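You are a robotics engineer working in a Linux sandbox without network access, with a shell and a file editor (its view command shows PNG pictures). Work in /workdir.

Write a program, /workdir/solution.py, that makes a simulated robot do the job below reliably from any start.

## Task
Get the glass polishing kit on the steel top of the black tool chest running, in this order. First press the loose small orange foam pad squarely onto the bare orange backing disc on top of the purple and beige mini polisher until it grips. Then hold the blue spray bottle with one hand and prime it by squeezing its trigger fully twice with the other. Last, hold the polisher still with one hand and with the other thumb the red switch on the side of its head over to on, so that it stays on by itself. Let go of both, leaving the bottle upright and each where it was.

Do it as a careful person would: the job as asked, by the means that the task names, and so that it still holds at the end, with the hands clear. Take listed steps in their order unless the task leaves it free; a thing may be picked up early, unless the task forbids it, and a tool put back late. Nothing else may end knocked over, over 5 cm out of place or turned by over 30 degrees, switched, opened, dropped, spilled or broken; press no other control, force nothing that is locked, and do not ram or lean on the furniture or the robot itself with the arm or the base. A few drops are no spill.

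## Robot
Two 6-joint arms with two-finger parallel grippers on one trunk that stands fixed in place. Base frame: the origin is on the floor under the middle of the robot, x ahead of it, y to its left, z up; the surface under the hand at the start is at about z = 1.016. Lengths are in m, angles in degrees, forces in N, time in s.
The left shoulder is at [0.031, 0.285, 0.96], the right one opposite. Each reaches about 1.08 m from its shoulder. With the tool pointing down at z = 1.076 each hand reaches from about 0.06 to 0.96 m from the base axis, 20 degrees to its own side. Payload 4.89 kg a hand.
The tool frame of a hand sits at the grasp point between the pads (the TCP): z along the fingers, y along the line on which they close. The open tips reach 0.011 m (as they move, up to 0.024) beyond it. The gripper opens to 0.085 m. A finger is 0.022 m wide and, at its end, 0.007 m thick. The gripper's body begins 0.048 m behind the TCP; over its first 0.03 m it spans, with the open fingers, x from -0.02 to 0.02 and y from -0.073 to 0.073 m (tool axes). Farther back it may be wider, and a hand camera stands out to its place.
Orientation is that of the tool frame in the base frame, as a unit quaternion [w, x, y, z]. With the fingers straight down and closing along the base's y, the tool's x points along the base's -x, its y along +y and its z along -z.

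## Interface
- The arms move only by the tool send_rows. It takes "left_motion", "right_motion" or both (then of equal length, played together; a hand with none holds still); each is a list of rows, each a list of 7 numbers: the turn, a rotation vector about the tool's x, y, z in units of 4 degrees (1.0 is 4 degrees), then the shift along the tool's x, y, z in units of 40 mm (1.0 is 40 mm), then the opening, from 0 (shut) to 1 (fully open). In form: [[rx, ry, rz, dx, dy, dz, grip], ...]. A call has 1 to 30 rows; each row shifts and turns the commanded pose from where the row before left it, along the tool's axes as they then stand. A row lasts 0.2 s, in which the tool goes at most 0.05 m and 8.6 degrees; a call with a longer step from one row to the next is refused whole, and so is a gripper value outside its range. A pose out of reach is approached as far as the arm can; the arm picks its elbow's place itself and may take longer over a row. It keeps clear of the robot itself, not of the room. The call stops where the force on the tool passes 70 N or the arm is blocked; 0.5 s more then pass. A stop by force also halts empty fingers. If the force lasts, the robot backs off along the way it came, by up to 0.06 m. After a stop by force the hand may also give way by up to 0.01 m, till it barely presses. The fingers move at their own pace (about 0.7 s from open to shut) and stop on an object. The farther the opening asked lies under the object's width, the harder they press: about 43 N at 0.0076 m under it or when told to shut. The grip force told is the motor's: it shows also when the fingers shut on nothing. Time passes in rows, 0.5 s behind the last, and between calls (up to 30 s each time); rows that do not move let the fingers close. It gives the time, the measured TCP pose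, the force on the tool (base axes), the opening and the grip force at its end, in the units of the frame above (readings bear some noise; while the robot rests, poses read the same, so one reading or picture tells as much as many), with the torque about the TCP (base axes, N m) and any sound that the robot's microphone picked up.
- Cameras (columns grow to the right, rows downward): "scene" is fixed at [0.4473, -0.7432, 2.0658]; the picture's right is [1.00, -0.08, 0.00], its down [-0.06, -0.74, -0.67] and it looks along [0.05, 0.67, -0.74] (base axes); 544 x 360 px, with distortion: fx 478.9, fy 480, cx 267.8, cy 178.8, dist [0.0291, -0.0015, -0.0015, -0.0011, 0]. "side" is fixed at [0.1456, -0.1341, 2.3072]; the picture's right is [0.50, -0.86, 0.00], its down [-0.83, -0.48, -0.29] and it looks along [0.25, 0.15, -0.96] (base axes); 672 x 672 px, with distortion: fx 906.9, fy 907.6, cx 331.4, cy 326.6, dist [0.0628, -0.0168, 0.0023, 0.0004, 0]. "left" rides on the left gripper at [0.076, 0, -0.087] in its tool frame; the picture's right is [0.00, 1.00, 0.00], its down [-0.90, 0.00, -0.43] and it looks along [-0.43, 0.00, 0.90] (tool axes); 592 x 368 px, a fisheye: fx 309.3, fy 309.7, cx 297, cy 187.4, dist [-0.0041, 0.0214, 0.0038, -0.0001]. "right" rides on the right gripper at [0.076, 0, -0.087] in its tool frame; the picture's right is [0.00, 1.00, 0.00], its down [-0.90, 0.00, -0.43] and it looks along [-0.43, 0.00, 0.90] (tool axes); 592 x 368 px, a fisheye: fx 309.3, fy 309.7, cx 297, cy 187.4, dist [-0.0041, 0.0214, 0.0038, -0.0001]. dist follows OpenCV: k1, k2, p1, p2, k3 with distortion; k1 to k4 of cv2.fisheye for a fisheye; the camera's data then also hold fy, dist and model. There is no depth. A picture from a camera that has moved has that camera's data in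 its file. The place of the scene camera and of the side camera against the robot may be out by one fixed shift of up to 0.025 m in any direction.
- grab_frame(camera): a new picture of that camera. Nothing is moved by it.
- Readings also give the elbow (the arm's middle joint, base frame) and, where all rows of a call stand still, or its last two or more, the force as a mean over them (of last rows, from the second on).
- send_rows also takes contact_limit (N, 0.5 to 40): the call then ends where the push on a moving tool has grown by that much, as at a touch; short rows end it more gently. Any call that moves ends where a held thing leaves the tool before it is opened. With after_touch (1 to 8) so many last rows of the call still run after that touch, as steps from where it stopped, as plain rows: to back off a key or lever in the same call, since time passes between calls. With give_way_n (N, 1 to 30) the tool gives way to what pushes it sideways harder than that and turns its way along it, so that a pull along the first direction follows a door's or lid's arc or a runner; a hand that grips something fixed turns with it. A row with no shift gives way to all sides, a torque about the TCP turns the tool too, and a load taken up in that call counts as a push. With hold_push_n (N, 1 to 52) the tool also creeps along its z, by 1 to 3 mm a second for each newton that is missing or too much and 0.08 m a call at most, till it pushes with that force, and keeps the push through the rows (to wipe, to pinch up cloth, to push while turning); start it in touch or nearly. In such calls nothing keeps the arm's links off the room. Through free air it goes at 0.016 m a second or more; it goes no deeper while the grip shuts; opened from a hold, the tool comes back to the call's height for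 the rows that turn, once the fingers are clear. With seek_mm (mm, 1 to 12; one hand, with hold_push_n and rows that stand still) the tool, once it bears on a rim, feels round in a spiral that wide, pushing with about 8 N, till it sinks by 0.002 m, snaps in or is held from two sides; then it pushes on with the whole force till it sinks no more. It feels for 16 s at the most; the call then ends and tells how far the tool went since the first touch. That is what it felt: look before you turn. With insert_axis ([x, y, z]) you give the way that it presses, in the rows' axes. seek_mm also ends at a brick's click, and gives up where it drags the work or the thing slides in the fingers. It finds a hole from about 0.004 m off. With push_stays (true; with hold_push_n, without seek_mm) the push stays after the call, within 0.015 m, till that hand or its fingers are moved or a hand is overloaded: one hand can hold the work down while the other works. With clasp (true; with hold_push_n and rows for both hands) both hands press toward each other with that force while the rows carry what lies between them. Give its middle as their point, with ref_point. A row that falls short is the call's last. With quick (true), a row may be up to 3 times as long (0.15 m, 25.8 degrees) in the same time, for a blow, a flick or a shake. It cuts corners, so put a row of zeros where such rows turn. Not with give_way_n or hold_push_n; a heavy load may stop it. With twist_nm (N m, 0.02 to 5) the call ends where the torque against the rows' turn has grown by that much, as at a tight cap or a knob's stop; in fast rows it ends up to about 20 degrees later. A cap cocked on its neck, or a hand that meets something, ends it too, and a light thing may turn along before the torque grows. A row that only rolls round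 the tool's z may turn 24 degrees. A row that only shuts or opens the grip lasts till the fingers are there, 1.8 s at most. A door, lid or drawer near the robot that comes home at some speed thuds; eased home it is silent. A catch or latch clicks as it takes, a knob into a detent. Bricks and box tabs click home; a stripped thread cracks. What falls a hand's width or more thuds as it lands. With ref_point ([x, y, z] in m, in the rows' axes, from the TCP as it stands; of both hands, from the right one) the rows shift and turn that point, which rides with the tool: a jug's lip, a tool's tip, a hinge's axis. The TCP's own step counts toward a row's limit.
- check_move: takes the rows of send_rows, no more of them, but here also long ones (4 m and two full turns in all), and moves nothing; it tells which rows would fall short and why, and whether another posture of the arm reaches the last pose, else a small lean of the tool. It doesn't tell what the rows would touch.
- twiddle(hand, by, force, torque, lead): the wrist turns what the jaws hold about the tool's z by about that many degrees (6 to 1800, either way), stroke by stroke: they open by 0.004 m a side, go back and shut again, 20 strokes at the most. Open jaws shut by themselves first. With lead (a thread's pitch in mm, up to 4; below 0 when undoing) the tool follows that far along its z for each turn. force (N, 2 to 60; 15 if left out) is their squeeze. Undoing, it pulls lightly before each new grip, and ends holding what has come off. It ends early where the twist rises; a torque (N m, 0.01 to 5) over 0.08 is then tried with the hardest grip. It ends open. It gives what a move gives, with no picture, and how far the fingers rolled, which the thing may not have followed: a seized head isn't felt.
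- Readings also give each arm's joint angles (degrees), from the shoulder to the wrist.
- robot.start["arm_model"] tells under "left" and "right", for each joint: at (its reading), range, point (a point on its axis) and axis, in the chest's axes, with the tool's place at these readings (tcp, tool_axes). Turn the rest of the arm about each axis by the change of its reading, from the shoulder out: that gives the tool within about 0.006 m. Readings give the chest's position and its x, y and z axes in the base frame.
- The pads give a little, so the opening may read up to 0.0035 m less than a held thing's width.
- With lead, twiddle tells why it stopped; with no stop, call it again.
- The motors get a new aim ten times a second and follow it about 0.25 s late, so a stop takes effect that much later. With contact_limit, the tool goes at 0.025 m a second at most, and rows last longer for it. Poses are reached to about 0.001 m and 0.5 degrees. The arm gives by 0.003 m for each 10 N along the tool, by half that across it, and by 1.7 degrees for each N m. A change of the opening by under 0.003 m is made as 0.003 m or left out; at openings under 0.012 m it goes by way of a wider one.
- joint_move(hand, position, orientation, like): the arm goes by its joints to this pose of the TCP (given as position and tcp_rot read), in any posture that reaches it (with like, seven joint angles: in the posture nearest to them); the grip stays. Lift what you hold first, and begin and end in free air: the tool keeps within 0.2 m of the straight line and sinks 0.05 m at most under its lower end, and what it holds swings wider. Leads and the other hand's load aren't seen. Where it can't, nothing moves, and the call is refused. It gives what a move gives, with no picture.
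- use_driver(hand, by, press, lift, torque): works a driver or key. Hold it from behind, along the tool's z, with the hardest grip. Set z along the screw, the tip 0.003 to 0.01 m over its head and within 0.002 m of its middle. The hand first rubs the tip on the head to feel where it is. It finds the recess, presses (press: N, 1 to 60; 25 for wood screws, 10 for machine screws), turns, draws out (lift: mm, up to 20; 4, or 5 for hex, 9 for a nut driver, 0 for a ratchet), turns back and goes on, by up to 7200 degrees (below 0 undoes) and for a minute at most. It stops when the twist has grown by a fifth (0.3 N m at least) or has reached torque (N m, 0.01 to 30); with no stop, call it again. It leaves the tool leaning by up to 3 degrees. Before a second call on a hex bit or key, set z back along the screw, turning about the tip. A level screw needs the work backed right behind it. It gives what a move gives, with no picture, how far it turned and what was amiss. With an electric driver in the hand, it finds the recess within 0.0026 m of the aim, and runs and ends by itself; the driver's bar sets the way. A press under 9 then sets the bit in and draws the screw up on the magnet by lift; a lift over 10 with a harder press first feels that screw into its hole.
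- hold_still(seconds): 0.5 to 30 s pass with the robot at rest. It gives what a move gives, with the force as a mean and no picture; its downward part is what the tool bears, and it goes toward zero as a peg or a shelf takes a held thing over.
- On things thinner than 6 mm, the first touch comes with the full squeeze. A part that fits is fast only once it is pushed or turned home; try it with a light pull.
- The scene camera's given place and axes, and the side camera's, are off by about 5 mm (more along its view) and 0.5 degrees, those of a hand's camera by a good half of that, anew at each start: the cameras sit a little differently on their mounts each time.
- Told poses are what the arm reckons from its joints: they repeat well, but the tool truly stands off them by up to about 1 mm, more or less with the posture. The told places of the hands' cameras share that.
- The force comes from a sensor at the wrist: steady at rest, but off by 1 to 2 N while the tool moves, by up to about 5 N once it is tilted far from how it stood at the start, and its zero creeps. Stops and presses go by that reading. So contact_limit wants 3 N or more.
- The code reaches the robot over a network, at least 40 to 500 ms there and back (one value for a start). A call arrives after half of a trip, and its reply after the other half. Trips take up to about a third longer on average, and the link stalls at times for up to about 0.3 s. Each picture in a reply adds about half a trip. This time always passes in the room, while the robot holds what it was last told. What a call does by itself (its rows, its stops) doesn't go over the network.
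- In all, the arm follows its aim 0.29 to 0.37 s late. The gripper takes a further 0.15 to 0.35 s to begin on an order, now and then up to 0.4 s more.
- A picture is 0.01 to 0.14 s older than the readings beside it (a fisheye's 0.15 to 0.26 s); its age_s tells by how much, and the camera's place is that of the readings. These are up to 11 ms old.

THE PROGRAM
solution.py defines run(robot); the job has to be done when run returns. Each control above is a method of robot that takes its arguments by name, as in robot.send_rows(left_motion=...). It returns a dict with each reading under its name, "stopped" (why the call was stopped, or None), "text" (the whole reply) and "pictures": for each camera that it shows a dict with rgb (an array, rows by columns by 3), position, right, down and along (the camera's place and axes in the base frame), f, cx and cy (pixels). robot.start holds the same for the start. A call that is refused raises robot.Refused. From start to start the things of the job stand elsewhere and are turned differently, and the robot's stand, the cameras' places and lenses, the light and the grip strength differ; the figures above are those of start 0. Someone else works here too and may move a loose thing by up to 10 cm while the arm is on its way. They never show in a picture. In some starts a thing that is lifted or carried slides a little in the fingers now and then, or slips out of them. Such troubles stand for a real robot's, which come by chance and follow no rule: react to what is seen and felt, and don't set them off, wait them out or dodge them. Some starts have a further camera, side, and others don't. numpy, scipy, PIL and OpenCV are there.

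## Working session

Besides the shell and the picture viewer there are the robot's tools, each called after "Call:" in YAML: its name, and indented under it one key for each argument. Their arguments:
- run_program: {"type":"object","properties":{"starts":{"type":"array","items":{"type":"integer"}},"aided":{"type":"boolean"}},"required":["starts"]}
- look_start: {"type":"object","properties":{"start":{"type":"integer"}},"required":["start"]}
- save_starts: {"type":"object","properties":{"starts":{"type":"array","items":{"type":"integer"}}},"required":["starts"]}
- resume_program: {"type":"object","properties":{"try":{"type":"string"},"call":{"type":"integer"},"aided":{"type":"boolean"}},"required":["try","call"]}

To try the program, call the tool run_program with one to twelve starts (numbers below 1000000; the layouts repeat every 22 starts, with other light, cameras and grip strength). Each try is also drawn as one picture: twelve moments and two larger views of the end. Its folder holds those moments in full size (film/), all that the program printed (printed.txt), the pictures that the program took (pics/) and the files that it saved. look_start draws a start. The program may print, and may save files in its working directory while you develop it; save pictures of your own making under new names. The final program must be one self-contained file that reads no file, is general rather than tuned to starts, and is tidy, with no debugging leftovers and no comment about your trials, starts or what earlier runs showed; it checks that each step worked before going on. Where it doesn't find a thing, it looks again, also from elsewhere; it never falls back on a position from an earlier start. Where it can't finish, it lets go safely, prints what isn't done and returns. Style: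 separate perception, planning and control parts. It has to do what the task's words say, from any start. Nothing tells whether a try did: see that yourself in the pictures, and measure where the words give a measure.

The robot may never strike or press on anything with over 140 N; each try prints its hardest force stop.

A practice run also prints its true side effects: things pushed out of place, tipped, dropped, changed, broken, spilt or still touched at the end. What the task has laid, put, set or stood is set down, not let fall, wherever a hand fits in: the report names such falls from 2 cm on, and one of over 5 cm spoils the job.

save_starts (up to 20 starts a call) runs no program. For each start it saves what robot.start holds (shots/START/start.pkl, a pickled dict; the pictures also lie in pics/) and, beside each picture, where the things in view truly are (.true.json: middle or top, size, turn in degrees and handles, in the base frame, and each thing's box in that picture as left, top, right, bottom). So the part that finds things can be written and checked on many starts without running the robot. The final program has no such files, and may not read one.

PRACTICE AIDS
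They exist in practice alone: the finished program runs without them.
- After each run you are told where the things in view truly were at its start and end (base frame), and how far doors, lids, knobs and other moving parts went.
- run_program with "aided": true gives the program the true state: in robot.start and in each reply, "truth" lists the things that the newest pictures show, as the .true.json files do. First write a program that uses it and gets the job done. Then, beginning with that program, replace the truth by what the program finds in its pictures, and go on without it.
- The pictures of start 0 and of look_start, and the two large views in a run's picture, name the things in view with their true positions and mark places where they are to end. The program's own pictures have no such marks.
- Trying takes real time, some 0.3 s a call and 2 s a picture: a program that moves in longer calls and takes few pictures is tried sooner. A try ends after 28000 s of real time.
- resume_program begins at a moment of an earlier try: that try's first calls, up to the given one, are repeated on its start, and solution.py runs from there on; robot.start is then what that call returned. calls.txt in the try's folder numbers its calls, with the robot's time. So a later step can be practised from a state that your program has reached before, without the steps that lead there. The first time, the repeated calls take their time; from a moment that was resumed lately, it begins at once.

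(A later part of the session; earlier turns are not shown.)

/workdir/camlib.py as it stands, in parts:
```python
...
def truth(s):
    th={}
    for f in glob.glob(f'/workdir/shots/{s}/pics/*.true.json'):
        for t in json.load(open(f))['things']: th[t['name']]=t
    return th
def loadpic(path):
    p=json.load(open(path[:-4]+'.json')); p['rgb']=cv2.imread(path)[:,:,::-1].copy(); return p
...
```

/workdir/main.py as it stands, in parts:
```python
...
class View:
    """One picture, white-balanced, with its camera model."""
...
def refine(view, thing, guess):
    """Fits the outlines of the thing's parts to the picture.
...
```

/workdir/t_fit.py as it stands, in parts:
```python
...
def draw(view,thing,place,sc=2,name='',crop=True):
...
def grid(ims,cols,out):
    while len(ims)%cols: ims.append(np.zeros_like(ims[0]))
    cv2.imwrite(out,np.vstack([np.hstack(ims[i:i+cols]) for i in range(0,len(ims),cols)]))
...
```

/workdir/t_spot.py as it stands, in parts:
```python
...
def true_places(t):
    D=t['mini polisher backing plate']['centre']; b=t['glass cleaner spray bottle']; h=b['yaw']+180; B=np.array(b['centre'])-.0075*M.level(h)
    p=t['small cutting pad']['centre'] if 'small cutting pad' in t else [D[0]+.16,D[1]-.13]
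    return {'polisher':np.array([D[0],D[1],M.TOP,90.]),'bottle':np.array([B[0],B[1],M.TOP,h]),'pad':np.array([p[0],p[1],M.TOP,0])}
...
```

Call:
run_program:
  starts: [1,2,4,6,9,13,15,18]

```text
start 1: the program ran to its end; ended at 182 s after 81 calls; force stops 0; side effects: none; picture: runs/008_start1/film.png
truly, at the start (base frame, m): mini polisher backing plate middle [0.7, -0.07, 1.108], turned to 0.0 degrees (shut 0.0, open 360.0); glass cleaner spray bottle middle [0.735, 0.361, 1.128], turned 92.0 degrees; spray trigger middle [0.737, 0.326, 1.192], turned to -0.0 degrees (shut 0.0, open 18.0); mini polisher middle [0.7, 0.031, 1.058], turned -90.0 degrees; mini polisher switch middle [0.659, -0.07, 1.046], turned to -7.0 degrees (shut -7.0, open 7.0); pack charge button middle [0.688, 0.151, 1.12], slid to -0.0 (shut 0.0, open 0.003); battery pack two middle [0.7, 0.121, 1.088], turned -90.0 degrees; mini polisher speed dial middle [0.7, 0.191, 1.038], turned to 0.0 degrees (shut 0.0, open 135.0); chest key middle [0.57, -0.258, 1.02], turned -90.0 degrees; chest lock knob middle [0.479, -0.035, 0.947], turned to 0.0 degrees (shut 0.0, open 90.0)
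truly, at the end (base frame, m): mini polisher backing plate middle [0.699, -0.069, 1.108], turned to 10610.5 degrees (shut 0.0, open 360.0); glass cleaner spray bottle middle [0.736, 0.363, 1.128], turned 94.0 degrees; spray trigger middle [0.738, 0.329, 1.192], turned to -0.0 degrees (shut 0.0, open 18.0); mini polisher middle [0.7, 0.031, 1.058], turned -90.0 degrees; mini polisher switch middle [0.658, -0.069, 1.046], turned to 7.0 degrees (shut -7.0, open 7.0); chest key middle [0.57, -0.258, 1.02], turned -90.0 degrees; pack charge button middle [0.689, 0.152, 1.12], slid to -0.0 (shut 0.0, open 0.003); small cutting pad middle [0.699, -0.069, 1.125], turned 80.0 degrees
truly, parts that move: mini polisher backing plate turns from 0 (shut) to 360 (open) degrees: 0 at the start, 0 to 10610.5 on the way, 10610.5 at the end; spray trigger turns from 0 (shut) to 18 (open) degrees: -0 at the start, -0 to 18 on the way, -0 at the end; mini polisher switch turns from -7 (shut) to 7 (open) degrees: -7 at the start, -7 to 7 on the way, 7 at the end; pack charge button slides from 0 (shut) to 3 (open) mm: -0 at the start, -0 to -0 on the way, -0 at the end; mini polisher speed dial turns from 0 (shut) to 135 (open) degrees: 0 at the start, 0 to 0 on the way, 0 at the end; chest lock knob turns from 0 (shut) to 90 (open) degrees: 0 at the start, 0 to 0 on the way, 0 at the end; tablet power key slides from 0 (shut) to 3 (open) mm: -0 at the start, -0 to -0 on the way, -0 at the end; wide top chest drawer slides from 0 (shut) to 464 (open) mm: 0 at the start, 0 to 0 on the way, 0 at the end
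Done: finding the kit
Done: fitting the pad
Done: priming the bottle
Done: switching the polisher on

start 2: the program ran to its end; ended at 145 s after 80 calls; force stops 0; side effects: none; picture: runs/008_start2/film.png
truly, at the start (base frame, m): mini polisher backing plate middle [0.65, -0.02, 1.108], turned to 0.0 degrees (shut 0.0, open 360.0); glass cleaner spray bottle middle [0.552, 0.28, 1.128], turned 105.0 degrees; spray trigger middle [0.561, 0.246, 1.192], turned to -0.0 degrees (shut 0.0, open 18.0); mini polisher middle [0.65, 0.08, 1.058], turned -90.0 degrees; mini polisher switch middle [0.609, -0.02, 1.046], turned to -7.0 degrees (shut -7.0, open 7.0); chest key middle [0.52, -0.209, 1.02], turned -90.0 degrees; pack charge button middle [0.638, 0.201, 1.12], slid to -0.0 (shut 0.0, open 0.003); chest lock knob middle [0.429, 0.015, 0.947], turned to 0.0 degrees (shut 0.0, open 90.0); battery pack two middle [0.65, 0.171, 1.088], turned -90.0 degrees; mini polisher speed dial middle [0.65, 0.241, 1.038], turned to 0.0 degrees (shut 0.0, open 135.0); small cutting pad middle [0.81, -0.15, 1.027], turned -90.0 degrees
truly, at the end (base frame, m): mini polisher backing plate middle [0.65, -0.02, 1.108], turned to 8418.2 degrees (shut 0.0, open 360.0); glass cleaner spray bottle middle [0.552, 0.281, 1.128], turned 106.0 degrees; spray trigger middle [0.562, 0.248, 1.192], turned to -0.0 degrees (shut 0.0, open 18.0); mini polisher middle [0.65, 0.08, 1.058], turned -90.0 degrees; mini polisher switch middle [0.609, -0.02, 1.046], turned to 7.0 degrees (shut -7.0, open 7.0); chest key middle [0.52, -0.209, 1.02], turned -90.0 degrees; pack charge button middle [0.637, 0.201, 1.12], slid to -0.0 (shut 0.0, open 0.003); battery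 pack two middle [0.649, 0.171, 1.088], turned -90.0 degrees; mini polisher speed dial middle [0.649, 0.241, 1.038], turned to 0.0 degrees (shut 0.0, open 135.0); small cutting pad middle [0.65, -0.02, 1.125], turned 48.0 degrees
truly, parts that move: mini polisher backing plate turns from 0 (shut) to 360 (open) degrees: 0 at the start, 0 to 8418.2 on the way, 8418.2 at the end; spray trigger turns from 0 (shut) to 18 (open) degrees: -0 at the start, -0 to 18 on the way, -0 at the end; mini polisher switch turns from -7 (shut) to 7 (open) degrees: -7 at the start, -7 to 7 on the way, 7 at the end; pack charge button slides from 0 (shut) to 3 (open) mm: -0 at the start, -0 to -0 on the way, -0 at the end; chest lock knob turns from 0 (shut) to 90 (open) degrees: 0 at the start, 0 to 0 on the way, 0 at the end; mini polisher speed dial turns from 0 (shut) to 135 (open) degrees: 0 at the start, 0 to 0 on the way, 0 at the end; tablet power key slides from 0 (shut) to 3 (open) mm: -0 at the start, -0 to -0 on the way, -0 at the end; wide top chest drawer slides from 0 (shut) to 464 (open) mm: 0 at the start, 0 to 0 on the way, 0 at the end
Done: finding the kit
Done: fitting the pad
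Done: priming the bottle
Done: switching the polisher on

start 4: the program ran to its end; ended at 151 s after 80 calls; force stops 0; side effects: none; picture: runs/008_start4/film.png
truly, at the start (base frame, m): mini polisher backing plate middle [0.6, -0.07, 1.108], turned to 0.0 degrees (shut 0.0, open 360.0); glass cleaner spray bottle middle [0.432, 0.165, 1.128], turned 107.0 degrees; spray trigger middle [0.442, 0.132, 1.192], turned to -0.0 degrees (shut 0.0, open 18.0); mini polisher middle [0.6, 0.031, 1.058], turned -90.0 degrees; mini polisher switch middle [0.559, -0.07, 1.046], turned to -7.0 degrees (shut -7.0, open 7.0); pack charge button middle [0.588, 0.151, 1.12], slid to -0.0 (shut 0.0, open 0.003); battery pack two middle [0.6, 0.121, 1.088], turned -90.0 degrees; mini polisher speed dial middle [0.6, 0.191, 1.038], turned to 0.0 degrees (shut 0.0, open 135.0); chest key middle [0.47, -0.258, 1.02], turned -90.0 degrees; chest lock knob middle [0.379, -0.035, 0.947], turned to 0.0 degrees (shut 0.0, open 90.0)
truly, at the end (base frame, m): mini polisher backing plate middle [0.601, -0.069, 1.108], turned to 9944.8 degrees (shut 0.0, open 360.0); glass cleaner spray bottle middle [0.433, 0.164, 1.128], turned 106.0 degrees; spray trigger middle [0.442, 0.13, 1.192], turned to -0.0 degrees (shut 0.0, open 18.0); mini polisher middle [0.601, 0.031, 1.058], turned -90.0 degrees; mini polisher switch middle [0.56, -0.07, 1.046], turned to 7.0 degrees (shut -7.0, open 7.0); chest key middle [0.47, -0.258, 1.02], turned -90.0 degrees; pack charge button middle [0.589, 0.152, 1.12], slid to -0.0 (shut 0.0, open 0.003); small cutting pad middle [0.601, -0.069, 1.125], turned 136.0 degrees; battery pack two middle [0.601, 0.122, 1.088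], turned -90.0 degrees; mini polisher speed dial middle [0.601, 0.192, 1.038], turned to 0.0 degrees (shut 0.0, open 135.0); chest lock knob middle [0.379, -0.035, 0.947], turned to 0.0 degrees (shut 0.0, open 90.0)
truly, parts that move: mini polisher backing plate turns from 0 (shut) to 360 (open) degrees: 0 at the start, 0 to 9944.8 on the way, 9944.8 at the end; spray trigger turns from 0 (shut) to 18 (open) degrees: -0 at the start, -0 to 18 on the way, -0 at the end; mini polisher switch turns from -7 (shut) to 7 (open) degrees: -7 at the start, -7 to 7 on the way, 7 at the end; pack charge button slides from 0 (shut) to 3 (open) mm: -0 at the start, -0 to -0 on the way, -0 at the end; mini polisher speed dial turns from 0 (shut) to 135 (open) degrees: 0 at the start, 0 to 0 on the way, 0 at the end; chest lock knob turns from 0 (shut) to 90 (open) degrees: 0 at the start, 0 to 0 on the way, 0 at the end; tablet power key slides from 0 (shut) to 3 (open) mm: -0 at the start, -0 to -0 on the way, -0 at the end; wide top chest drawer slides from 0 (shut) to 464 (open) mm: 0 at the start, 0 to 0 on the way, 0 at the end
Done: finding the kit
Done: fitting the pad
Done: priming the bottle
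Done: switching the polisher on

start 6: the program ran to its end; ended at 164 s after 82 calls; force stops 0; side effects: none; picture: runs/008_start6/film.png
truly, at the start (base frame, m): mini polisher backing plate middle [0.7, -0.02, 1.108], turned to 0.0 degrees (shut 0.0, open 360.0); glass cleaner spray bottle middle [0.593, 0.212, 1.128], turned 65.0 degrees; spray trigger middle [0.578, 0.181, 1.192], turned to -0.0 degrees (shut 0.0, open 18.0); mini polisher middle [0.7, 0.081, 1.058], turned -90.0 degrees; mini polisher switch middle [0.659, -0.02, 1.046], turned to -7.0 degrees (shut -7.0, open 7.0); chest key middle [0.57, -0.208, 1.02], turned -90.0 degrees; pack charge button middle [0.688, 0.201, 1.12], slid to -0.0 (shut 0.0, open 0.003); chest lock knob middle [0.479, 0.015, 0.947], turned to 0.0 degrees (shut 0.0, open 90.0); battery pack two middle [0.7, 0.171, 1.088], turned -90.0 degrees; mini polisher speed dial middle [0.7, 0.241, 1.038], turned to 0.0 degrees (shut 0.0, open 135.0)
truly, at the end (base frame, m): mini polisher backing plate middle [0.698, -0.02, 1.108], turned to 10563.0 degrees (shut 0.0, open 360.0); glass cleaner spray bottle middle [0.593, 0.212, 1.128], turned 65.0 degrees; spray trigger middle [0.578, 0.181, 1.192], turned to -0.0 degrees (shut 0.0, open 18.0); mini polisher middle [0.698, 0.081, 1.058], turned -90.0 degrees; mini polisher switch middle [0.657, -0.02, 1.046], turned to 7.0 degrees (shut -7.0, open 7.0); chest key middle [0.57, -0.208, 1.02], turned -90.0 degrees; pack charge button middle [0.686, 0.201, 1.12], slid to -0.0 (shut 0.0, open 0.003); battery pack two middle [0.698, 0.171, 1.088], turned -90.0 degrees
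truly, parts that move: mini polisher backing plate turns from 0 (shut) to 360 (open) degrees: 0 at the start, 0 to 10563 on the way, 10563 at the end; spray trigger turns from 0 (shut) to 18 (open) degrees: -0 at the start, -0 to 18 on the way, -0 at the end; mini polisher switch turns from -7 (shut) to 7 (open) degrees: -7 at the start, -7 to 7 on the way, 7 at the end; pack charge button slides from 0 (shut) to 3 (open) mm: -0 at the start, -0 to -0 on the way, -0 at the end; chest lock knob turns from 0 (shut) to 90 (open) degrees: 0 at the start, 0 to 0 on the way, 0 at the end; mini polisher speed dial turns from 0 (shut) to 135 (open) degrees: 0 at the start, 0 to 0 on the way, 0 at the end; tablet power key slides from 0 (shut) to 3 (open) mm: -0 at the start, -0 to -0 on the way, -0 at the end; wide top chest drawer slides from 0 (shut) to 464 (open) mm: 0 at the start, 0 to 0 on the way, 0 at the end
Done: finding the kit
Done: fitting the pad
Done: priming the bottle
Done: switching the polisher on

start 9: the program ran to its end; ended at 144 s after 80 calls; force stops 0; side effects: none; picture: runs/008_start9/film.png
truly, at the start (base frame, m): mini polisher backing plate middle [0.65, -0.07, 1.108], turned to 0.0 degrees (shut 0.0, open 360.0); glass cleaner spray bottle middle [0.611, 0.355, 1.128], turned 89.0 degrees; spray trigger middle [0.61, 0.321, 1.192], turned to -0.0 degrees (shut 0.0, open 18.0); mini polisher middle [0.65, 0.03, 1.058], turned -90.0 degrees; mini polisher switch middle [0.609, -0.07, 1.046], turned to -7.0 degrees (shut -7.0, open 7.0); chest key middle [0.52, -0.259, 1.02], turned -90.0 degrees; pack charge button middle [0.638, 0.151, 1.12], slid to -0.0 (shut 0.0, open 0.003); chest lock knob middle [0.429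, -0.035, 0.947], turned to 0.0 degrees (shut 0.0, open 90.0); battery pack two middle [0.65, 0.121, 1.088], turned -90.0 degrees; mini polisher speed dial middle [0.65, 0.191, 1.038], turned to 0.0 degrees (shut 0.0, open 135.0)
truly, at the end (base frame, m): mini polisher backing plate middle [0.65, -0.07, 1.108], turned to 8534.4 degrees (shut 0.0, open 360.0); glass cleaner spray bottle middle [0.612, 0.357, 1.128], turned 90.0 degrees; spray trigger middle [0.612, 0.322, 1.192], turned to -0.0 degrees (shut 0.0, open 18.0); mini polisher middle [0.651, 0.031, 1.058], turned -90.0 degrees; mini polisher switch middle [0.609, -0.07, 1.046], turned to 7.0 degrees (shut -7.0, open 7.0); chest key middle [0.52, -0.259, 1.02], turned -90.0 degrees; pack charge button middle [0.639, 0.151, 1.12], slid to -0.0 (shut 0.0, open 0.003); small cutting pad middle [0.65, -0.07, 1.125], turned 164.0 degrees; battery pack two middle [0.651, 0.121, 1.088], turned -90.0 degrees; mini polisher speed dial middle [0.651, 0.191, 1.038], turned to 0.0 degrees (shut 0.0, open 135.0); chest lock knob middle [0.429, -0.035, 0.947], turned to 0.0 degrees (shut 0.0, open 90.0)
truly, parts that move: mini polisher backing plate turns from 0 (shut) to 360 (open) degrees: 0 at the start, 0 to 8534.4 on the way, 8534.4 at the end; spray trigger turns from 0 (shut) to 18 (open) degrees: -0 at the start, -0 to 18 on the way, -0 at the end; mini polisher switch turns from -7 (shut) to 7 (open) degrees: -7 at the start, -7 to 7 on the way, 7 at the end; pack charge button slides from 0 (shut) to 3 (open) mm: -0 at the start, -0 to -0 on the way, -0 at the end; chest lock knob turns from 0 (shut) to 90 (open) degrees: 0 at the start, 0 to 0 on the way, 0 at the end; mini polisher speed dial turns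 from 0 (shut) to 135 (open) degrees: 0 at the start, 0 to 0 on the way, 0 at the end; tablet power key slides from 0 (shut) to 3 (open) mm: -0 at the start, -0 to -0 on the way, -0 at the end; wide top chest drawer slides from 0 (shut) to 464 (open) mm: 0 at the start, 0 to 0 on the way, 0 at the end
Done: finding the kit
Done: fitting the pad
Done: priming the bottle
Done: switching the polisher on

start 13: the program ran to its end; ended at 150 s after 88 calls; force stops 0; side effects: stock spray was pushed out of place; picture: runs/008_start13/film.png
truly, at the start (base frame, m): mini polisher backing plate middle [0.7, -0.07, 1.108], turned to 0.0 degrees (shut 0.0, open 360.0); glass cleaner spray bottle middle [0.601, 0.128, 1.128], turned 102.0 degrees; spray trigger middle [0.608, 0.094, 1.192], turned to -0.0 degrees (shut 0.0, open 18.0); mini polisher middle [0.7, 0.031, 1.058], turned -90.0 degrees; mini polisher switch middle [0.659, -0.07, 1.046], turned to -7.0 degrees (shut -7.0, open 7.0); pack charge button middle [0.688, 0.151, 1.12], slid to -0.0 (shut 0.0, open 0.003); chest key middle [0.57, -0.258, 1.02], turned -90.0 degrees; battery pack two middle [0.7, 0.121, 1.088], turned -90.0 degrees; mini polisher speed dial middle [0.7, 0.191, 1.038], turned to 0.0 degrees (shut 0.0, open 135.0); chest lock knob middle [0.479, -0.035, 0.947], turned to 0.0 degrees (shut 0.0, open 90.0)
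truly, at the end (base frame, m): mini polisher backing plate middle [0.701, -0.07, 1.108], turned to 9062.8 degrees (shut 0.0, open 360.0); glass cleaner spray bottle middle [0.621, 0.118, 1.128], turned 137.0 degrees; spray trigger middle [0.646, 0.095, 1.192], turned to -0.0 degrees (shut 0.0, open 18.0); mini polisher middle [0.701, 0.031, 1.058], turned -90.0 degrees; mini polisher switch middle [0.66, -0.07, 1.046], turned to 7.0 degrees (shut -7.0, open 7.0); chest key middle [0.57, -0.258, 1.02], turned -90.0 degrees; pack charge button middle [0.688, 0.151, 1.12], slid to -0.0 (shut 0.0, open 0.003); small cutting pad middle [0.701, -0.07, 1.125], turned -27.0 degrees
truly, parts that move: mini polisher backing plate turns from 0 (shut) to 360 (open) degrees: 0 at the start, 0 to 9062.8 on the way, 9062.8 at the end; spray trigger turns from 0 (shut) to 18 (open) degrees: -0 at the start, -0 to 18 on the way, -0 at the end; mini polisher switch turns from -7 (shut) to 7 (open) degrees: -7 at the start, -7 to 7 on the way, 7 at the end; pack charge button slides from 0 (shut) to 3 (open) mm: -0 at the start, -0 to -0 on the way, -0 at the end; mini polisher speed dial turns from 0 (shut) to 135 (open) degrees: 0 at the start, 0 to 0 on the way, 0 at the end; chest lock knob turns from 0 (shut) to 90 (open) degrees: 0 at the start, 0 to 0 on the way, 0 at the end; tablet power key slides from 0 (shut) to 3 (open) mm: -0 at the start, -0 to -0 on the way, -0 at the end; wide top chest drawer slides from 0 (shut) to 464 (open) mm: 0 at the start, 0 to 0 on the way, 0 at the end
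Done: finding the kit
Done: fitting the pad
Done: priming the bottle
Done: switching the polisher on

start 15: the program ran to its end; ended at 147 s after 83 calls; force stops 0; side effects: none; picture: runs/008_start15/film.png
truly, at the start (base frame, m): mini polisher backing plate middle [0.7, -0.12, 1.108], turned to 0.0 degrees (shut 0.0, open 360.0); glass cleaner spray bottle middle [0.584, 0.221, 1.128], turned 72.0 degrees; spray trigger middle [0.573, 0.188, 1.192], turned to -0.0 degrees (shut 0.0, open 18.0); mini polisher middle [0.7, -0.02, 1.058], turned -90.0 degrees; mini polisher switch middle [0.659, -0.12, 1.046], turned to -7.0 degrees (shut -7.0, open 7.0); chest key middle [0.57, -0.309, 1.02], turned -90.0 degrees; chest lock knob middle [0.479, -0.085, 0.947], turned to 0.0 degrees (shut 0.0, open 90.0); pack charge button middle [0.688, 0.101, 1.12], slid to -0.0 (shut 0.0, open 0.003); battery pack two middle [0.7, 0.071, 1.088], turned -90.0 degrees; mini polisher speed dial middle [0.7, 0.141, 1.038], turned to 0.0 degrees (shut 0.0, open 135.0)
truly, at the end (base frame, m): mini polisher backing plate middle [0.699, -0.119, 1.108], turned to 9242.2 degrees (shut 0.0, open 360.0); glass cleaner spray bottle middle [0.583, 0.219, 1.128], turned 68.0 degrees; spray trigger middle [0.57, 0.187, 1.192], turned to -0.0 degrees (shut 0.0, open 18.0); mini polisher middle [0.699, -0.019, 1.058], turned -90.0 degrees; mini polisher switch middle [0.658, -0.12, 1.046], turned to 7.0 degrees (shut -7.0, open 7.0); chest key middle [0.57, -0.309, 1.02], turned -90.0 degrees; small cutting pad middle [0.699, -0.119, 1.125], turned 152.0 degrees; chest lock knob middle [0.479, -0.085, 0.947], turned to 0.0 degrees (shut 0.0, open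 90.0); pack charge button middle [0.687, 0.101, 1.12], slid to -0.0 (shut 0.0, open 0.003)
truly, parts that move: mini polisher backing plate turns from 0 (shut) to 360 (open) degrees: 0 at the start, -0.1 to 9242.2 on the way, 9242.2 at the end; spray trigger turns from 0 (shut) to 18 (open) degrees: -0 at the start, -0 to 18 on the way, -0 at the end; mini polisher switch turns from -7 (shut) to 7 (open) degrees: -7 at the start, -7 to 7 on the way, 7 at the end; chest lock knob turns from 0 (shut) to 90 (open) degrees: 0 at the start, 0 to 0 on the way, 0 at the end; pack charge button slides from 0 (shut) to 3 (open) mm: -0 at the start, -0 to -0 on the way, -0 at the end; mini polisher speed dial turns from 0 (shut) to 135 (open) degrees: 0 at the start, 0 to 0 on the way, 0 at the end; tablet power key slides from 0 (shut) to 3 (open) mm: -0 at the start, -0 to -0 on the way, -0 at the end; wide top chest drawer slides from 0 (shut) to 464 (open) mm: 0 at the start, 0 to 0 on the way, 0 at the end
Done: finding the kit
Done: fitting the pad
Done: priming the bottle
Done: switching the polisher on

start 18: the program ran to its end; ended at 148 s after 83 calls; force stops 0; side effects: none; picture: runs/008_start18/film.png
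truly, at the start (base frame, m): mini polisher backing plate middle [0.7, -0.07, 1.108], turned to 0.0 degrees (shut 0.0, open 360.0); glass cleaner spray bottle middle [0.651, 0.283, 1.128], turned 99.0 degrees; spray trigger middle [0.657, 0.249, 1.192], turned to -0.0 degrees (shut 0.0, open 18.0); mini polisher middle [0.7, 0.031, 1.058], turned -90.0 degrees; mini polisher switch middle [0.659, -0.07, 1.046], turned to -7.0 degrees (shut -7.0, open 7.0); pack charge button middle [0.688, 0.151, 1.12], slid to -0.0 (shut 0.0, open 0.003); chest key middle [0.57, -0.258, 1.02], turned -90.0 degrees; battery pack two middle [0.7, 0.121, 1.088], turned -90.0 degrees; chest lock knob middle [0.479, -0.035, 0.947], turned to 0.0 degrees (shut 0.0, open 90.0); mini polisher speed dial middle [0.7, 0.191, 1.038], turned to 0.0 degrees (shut 0.0, open 135.0)
truly, at the end (base frame, m): mini polisher backing plate middle [0.7, -0.07, 1.108], turned to 8640.0 degrees (shut 0.0, open 360.0); glass cleaner spray bottle middle [0.651, 0.282, 1.128], turned 100.0 degrees; spray trigger middle [0.657, 0.248, 1.192], turned to -0.0 degrees (shut 0.0, open 18.0); mini polisher middle [0.7, 0.031, 1.058], turned -90.0 degrees; mini polisher switch middle [0.659, -0.07, 1.046], turned to 7.0 degrees (shut -7.0, open 7.0); chest key middle [0.57, -0.258, 1.02], turned -90.0 degrees; pack charge button middle [0.688, 0.151, 1.12], slid to -0.0 (shut 0.0, open 0.003); small cutting pad middle [0.7, -0.07, 1.125], turned -90.0 degrees
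truly, parts that move: mini polisher backing plate turns from 0 (shut) to 360 (open) degrees: 0 at the start, 0 to 8640 on the way, 8640 at the end; spray trigger turns from 0 (shut) to 18 (open) degrees: -0 at the start, -0 to 18 on the way, -0 at the end; mini polisher switch turns from -7 (shut) to 7 (open) degrees: -7 at the start, -7 to 7 on the way, 7 at the end; pack charge button slides from 0 (shut) to 3 (open) mm: -0 at the start, -0 to -0 on the way, -0 at the end; chest lock knob turns from 0 (shut) to 90 (open) degrees: 0 at the start, 0 to 0 on the way, 0 at the end; mini polisher speed dial turns from 0 (shut) to 135 (open) degrees: 0 at the start, 0 to 0 on the way, 0 at the end; tablet power key slides from 0 (shut) to 3 (open) mm: -0 at the start, -0 to -0 on the way, -0 at the end; wide top chest drawer slides from 0 (shut) to 464 (open) mm: 0 at the start, 0 to 0 on the way, 0 at the end
Done: finding the kit
Done: fitting the pad
Done: priming the bottle
Done: switching the polisher on
```

```bash
cd /workdir; grep -n "" runs/008_start13/log.txt | sed -n '38,200p' | cut -c1-200 | sed 's/^[0-9]*://' | grep -v squeeze_trigger
```

```text
#35 t57.0 prime_bottle>hold>close_in>reach>go left n9  p[0.5275 0.1202 1.1476] f[2.  0.8 0.3] w0.0853 g0.1  
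   SEE #36 left bottle/2 seen[  0.6751   0.137    1.019  267.1065] shown[0.42 0.  ] -> [  0.6793   0.1376   1.0162 267.0453] sd[ 5.4  3.   0.7 19.9] cam[-0.3 -2.3  4.7]
#37 t59.6 prime_bottle>hold>close_in>reach>go left n9  p[0.6247 0.1633 1.2956] f[-0.5  0.5  0.2] w0.0853 g0.1  
   SEE #38 left bottle/2 seen[  0.5961   0.1373   1.0193 283.5986] shown[0.64 0.47] -> [  0.5967   0.1369   1.0161 283.5951] sd[2.2 2.8 0.7 0.8] cam[-0.3 -2.3  3.9]
#39 t61.3 prime_bottle>hold>close_in>reach>go left n4  p[0.5425 0.1626 1.295 ] f[0.8 0.8 0.7] w0.0853 g0.0  
   SEE #40 left bottle/2 seen[  0.5941   0.1375   1.0214 283.908 ] shown[0.81 0.59] -> [  0.5962   0.1367   1.0161 283.7238] sd[2.1 2.8 0.7 0.6] cam[-0.3 -2.3  3.7]
#41 t64.0 prime_bottle>hold>close_in>reach>go left n9  p[0.5255 0.1201 1.1473] f[2.  0.8 0.9] w0.0853 g0.0  
   SEE #42 left bottle/2 seen[  0.5921   0.1349   1.0176 283.9191] shown[0.46 0.55] -> [  0.5974   0.1362   1.0159 283.7464] sd[1.1 2.3 0.6 0.5] cam[-0.2 -1.6  4.8]
#43 t65.6 prime_bottle>hold>reach>go left n3  p[0.531  0.1206 1.1438] f[1.7 0.3 0.5] w0.0853 g0.1  
#44 t69.8 prime_bottle>hold left n18 {'contact_limit': 5.0} p[0.594  0.1361 1.1066] f[ 1.7 -0.4  0.7] w0.0853 g0.1  
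#45 t71.1 prime_bottle>hold left n1  p[0.5939 0.1359 1.107 ] f[ 2.2 -0.9  2.1] w0.0699 g34.0  
#46 t75.2 prime_bottle>aim_at>reach>go right n17  p[0.6299 0.0061 1.2548] f[-1.3 -1.   1.1] w0.0853 g0.1  
   SEE #47 right bottle/2 seen[  0.5981   0.1376   1.0131 275.4924] shown[1. 0.] -> [  0.5988   0.1362   1.0155 283.4059] sd[1.  1.6 0.6 2. ] cam[-0.4  1.2  0.4]
#48 t77.0 prime_bottle>reach>go right n4  p[0.6235 0.0328 1.1856] f[-0.6 -1.1  1.5] w0.0853 g0.0  
#49 t79.0 prime_bottle right n1  p[0.6234 0.0327 1.1856] f[-0.8 -1.1  1.3] w0.0000 g27.4  
#50 t80.3 prime_bottle right n3  p[0.6205 0.0476 1.1861] f[-0.9 -1.5  1.4] w0.0000 g27.7  
#61 t99.2 prime_bottle right n3  p[0.6269 0.0181 1.185 ] f[-1.1 -0.3  0.8] w0.0000 g27.8  
#62 t101.0 prime_bottle right n1  p[0.6269 0.0182 1.1849] f[-0.7 -0.6  0.6] w0.0853 g0.0  
#63 t105.1 prime_bottle>reach>go right n17  p[ 0.361  -0.2798  1.3068] f[ 0.2  0.3 -0.1] w0.0853 g0.1  
#64 t106.4 prime_bottle>release left n1  p[0.5943 0.1363 1.107 ] f[1.8 1.3 0.7] w0.0853 g0.2  
#65 t108.5 prime_bottle>release left n7  p[0.527 0.12  1.147] f[2.5 0.3 0.7] w0.0853 g0.1  
   SEE #66 left bottle/2 seen[  0.6758   0.1418   1.02   268.9717] shown[0.44 0.  ] -> [  0.677    0.1429   1.0162 267.7916] sd[ 4.7  2.4  0.6 20. ] cam[ 0.6 -2.3  4.5]
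#67 t112.6 switch_on>hold>close_in>reach>go left n15  p[0.7015 0.0233 1.1688] f[-0.2 -0.5  0.7] w0.0853 g0.0  
   SEE #68 left polisher/3 seen[ 0.6978 -0.0706  1.0193 90.0008] shown[1. 1. 0.] -> [ 0.701  -0.0713  1.0158 90.0082] sd[0.7 0.7 0.6 0.5] cam[-2.8 -2.2  3.8]
#69 t114.2 switch_on>hold>reach>go left n3  p[0.7017 0.0232 1.1636] f[-0.8  0.2  0.4] w0.0853 g0.0  
#70 t115.5 switch_on>hold>reach>go left n3  p[0.7003 0.0222 1.1663] f[-0.5 -0.5  0.6] w0.0853 g0.1  
#71 t121.0 switch_on>hold left n24 {'contact_limit': 5.0} p[0.7008 0.0126 1.0562] f[-0.5 -0.1  0.7] w0.0853 g0.1  
#72 t122.5 switch_on>hold left n1  p[0.7005 0.0126 1.0564] f[-4.3  0.4  2.6] w0.0619 g35.3  
#73 t125.4 switch_on>aim_at>reach>go right n11  p[ 0.6105 -0.0864  1.0925] f[ 1.1 -0.6  1.2] w0.0853 g0.0  
   SEE #74 right polisher/1 seen[ 0.7004 -0.0723  1.016  87.7155] shown[1.] -> [ 0.7018 -0.071   1.016  89.3051] sd[1.5 1.3 0.6 1.5] cam[-0.1  0.8  0.3]
#75 t127.6 switch_on>thumb_switch right n1  p[ 0.6104 -0.0864  1.0926] f[ 1.1 -0.8  1.3] w0.0000 g23.5  
#76 t128.9 switch_on>thumb_switch>reach>go right n3  p[ 0.6227 -0.0794  1.0597] f[ 1.1 -1.4  0.8] w0.0000 g24.1  
#77 t131.2 switch_on>thumb_switch right n8 {'contact_limit': 10.0} p[ 0.633  -0.0794  1.0602] f[ 0.5 -0.8  0.8] w0.0000 g24.1  
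#78 t132.5 switch_on>thumb_switch right n3 {'contact_limit': 10.0} p[ 0.6337 -0.0798  1.0602] f[-0.2 -0.6  0.4] w0.0000 g23.8  
#79 t133.7 switch_on>thumb_switch right n3 {'contact_limit': 10.0} p[ 0.6354 -0.0801  1.0603] f[-0.5 -0.5  0.9] w0.0000 g23.9  ['click']
#80 t135.2 switch_on>thumb_switch right n4  p[ 0.6208 -0.0791  1.0601] f[ 1.6 -0.3  0.7] w0.0000 g23.8  
#81 t136.5 switch_on>reach>go right n3  p[ 0.6103 -0.0867  1.0926] f[ 1.1 -0.7  0.7] w0.0000 g24.0  
#82 t138.2 switch_on right n1  p[ 0.6102 -0.0867  1.0927] f[ 1.1 -1.   0.5] w0.0853 g0.1  
   LAMP True [ 0.7011 -0.0711  1.0154 89.3051]
#84 t139.8 switch_on>release left n1  p[0.7008 0.0126 1.0562] f[0.2 0.4 0.4] w0.0853 g0.0  
#85 t142.0 switch_on>release left n8  p[0.7006 0.0228 1.1708] f[-0.8 -0.1  0.5] w0.0853 g0.0  
   LAMP True [ 0.7011 -0.0711  1.0154 89.3051]
#87 t145.1 withdraw>go right n11  p[ 0.3608 -0.2794  1.3069] f[ 0.3 -0.4  0.2] w0.0853 g0.1  
#88 t150.0 withdraw>go left n19  p[0.3601 0.3301 1.3264] f[-0.9 -1.2  0.7] w0.0853 g0.1  
```

View /workdir/runs/008_start13/film.png

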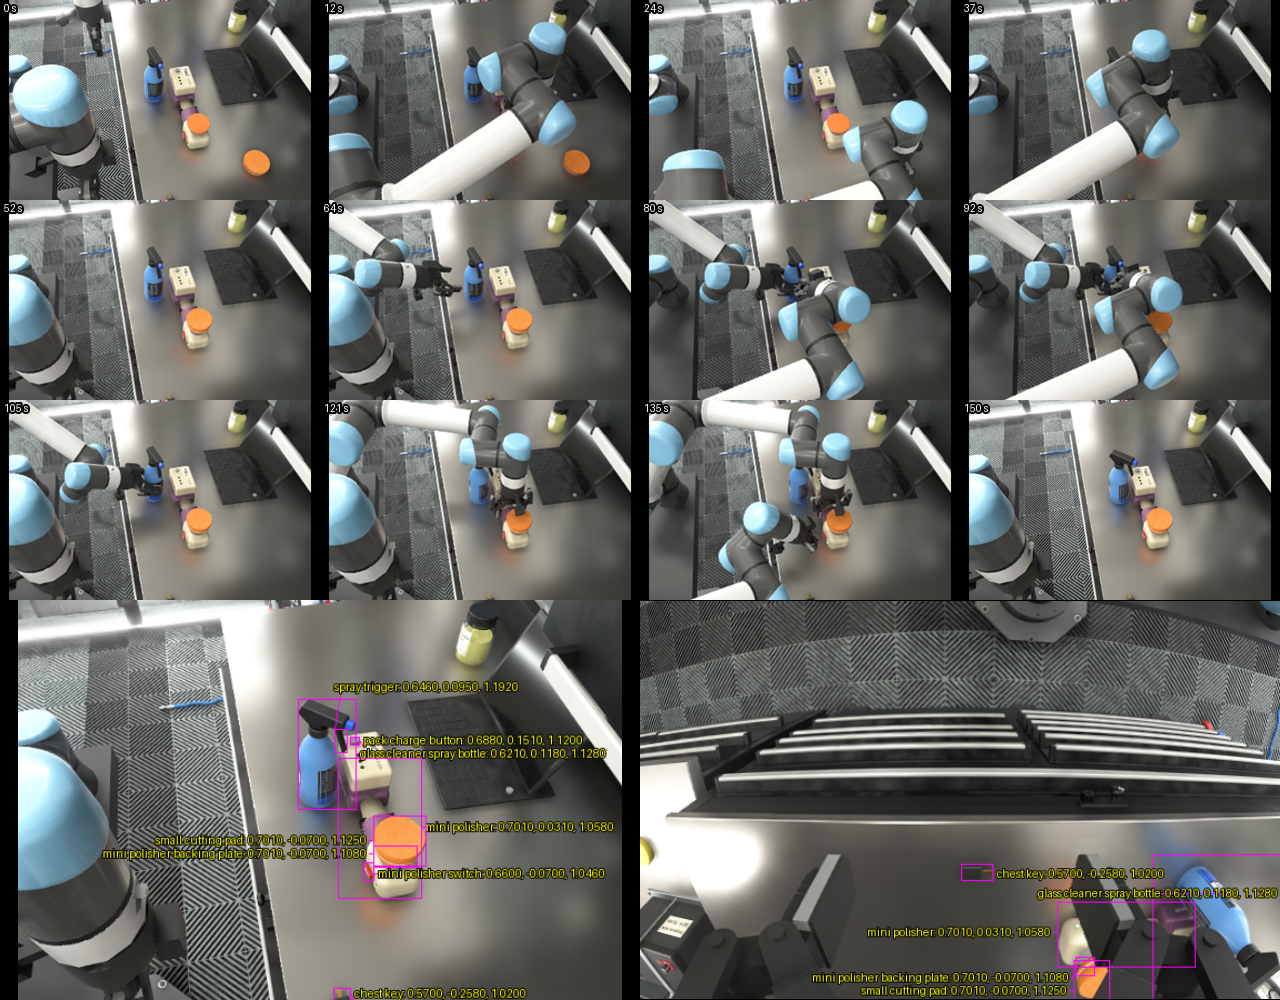

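```bash
cd /workdir; cat > data.py <<'EOF'
import main as M, camlib as C, numpy as np, glob, re, os
from t_spot import true_places
def looks(run):
    """(picture path, camera, thing, stage, truth place) for each hand look of a run folder"""
    s=int(run.split('start')[-1]); T=true_places(C.truth(s%22))
    f=run+'/log.txt' if os.path.exists(run+'/log.txt') else run+'/printed.txt'
    calls=[l.split() for l in open(run+'/calls.txt')]; grabs=[int(c[0]) for c in calls if c[-1]=='grab_frame']
    pics=[p for p in sorted(glob.glob(run+'/pics/*.png')) if not os.path.basename(p).startswith('000')]
    assert len(pics)==len(grabs),(run,len(pics),len(grabs)); path=dict(zip(grabs,pics)); out=[]; stage=''; pos=None
    for l in open(f):
        if l.startswith('#'): stage=l.split()[2]
        m=re.match(r'\s+(SEE|MISS) #(\d+) (\w+) (\w+)(/\d)?',l)
        if not m: continue
        n,cam,name=int(m[2]),m[3],m[4]; t=T[name].copy()
        th={'bottle':M.BOTTLE,'pad':M.PAD,'polisher':M.POLISHER}[name]
        if name=='polisher' and stage.startswith('switch'): th=M.POLISHER_WITH_PAD if cam=='left' else M.POLISHER_SIDE
        if name=='pad' and 'take_pad' not in stage: t=T['polisher']+(0,0,.099,0)
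        out.append((path[n],cam,th,stage,t))
    return out
EOF
cat > t_bot.py <<'EOF'
from data import *; from t_fit import draw, grid
np.set_printoptions(precision=1,suppress=True,linewidth=200)
ims=[]
for run in sorted(glob.glob('runs/00[78]_*')):
    L=[l for l in looks(run) if l[2] is M.BOTTLE and 'release' in l[3]]
    for p,cam,th,stage,t in L:
        v=M.View(cam,C.loadpic(p)); s=M.refine(v,th,t); print(run,(s.place-t)*(1e3,1e3,1e3,1),np.round(s.shown,2))
        ims.append(cv2.resize(draw(v,th,s.place,name=run[-7:],crop=False),None,fx=.5,fy=.5,interpolation=cv2.INTER_AREA)[:,100:500])
grid(ims,4,'v/a.jpg')
EOF
sed -i '1s/^/import cv2\n/' t_bot.py; python3 t_bot.py
```

```text
runs/007_start0 [-4.6 -3.7  1.3 -0.4] [0.6 0.6]
runs/007_start3 [-0.3  1.3  0.3  0.6] [0.6 0.7]
runs/007_start8 [-2.4  1.3  5.2  4.9] [0.6 0. ]
runs/008_start1 [ 0.3  4.1 -2.8  2.5] [0.6 0.7]
runs/008_start13 [ 5.4  4.6  2.5 -8.1] [0.  0.6]
runs/008_start15 [ 1.  -0.3  1.7  1.9] [0.6 0.5]
runs/008_start18 [ 1.2  0.  -0.6 -0.3] [0.6 0.6]
runs/008_start2 [-0.3  0.8  6.   1.9] [0.6 0.5]
runs/008_start4 [ 1.4 -6.   3.5 -0.3] [0.5 0.5]
runs/008_start6 [-1.   1.  -3.1  1.5] [0.6 0.8]
runs/008_start9 [ 4.6  2.4  4.2 -1.7] [0.6 0. ]/workdir/t_fit.py:24: SyntaxWarning: "is" with 'int' literal. Did you mean "=="?
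  v=M.View('left',P[n]); t=T[th.name] if pl is 0 else pl
```

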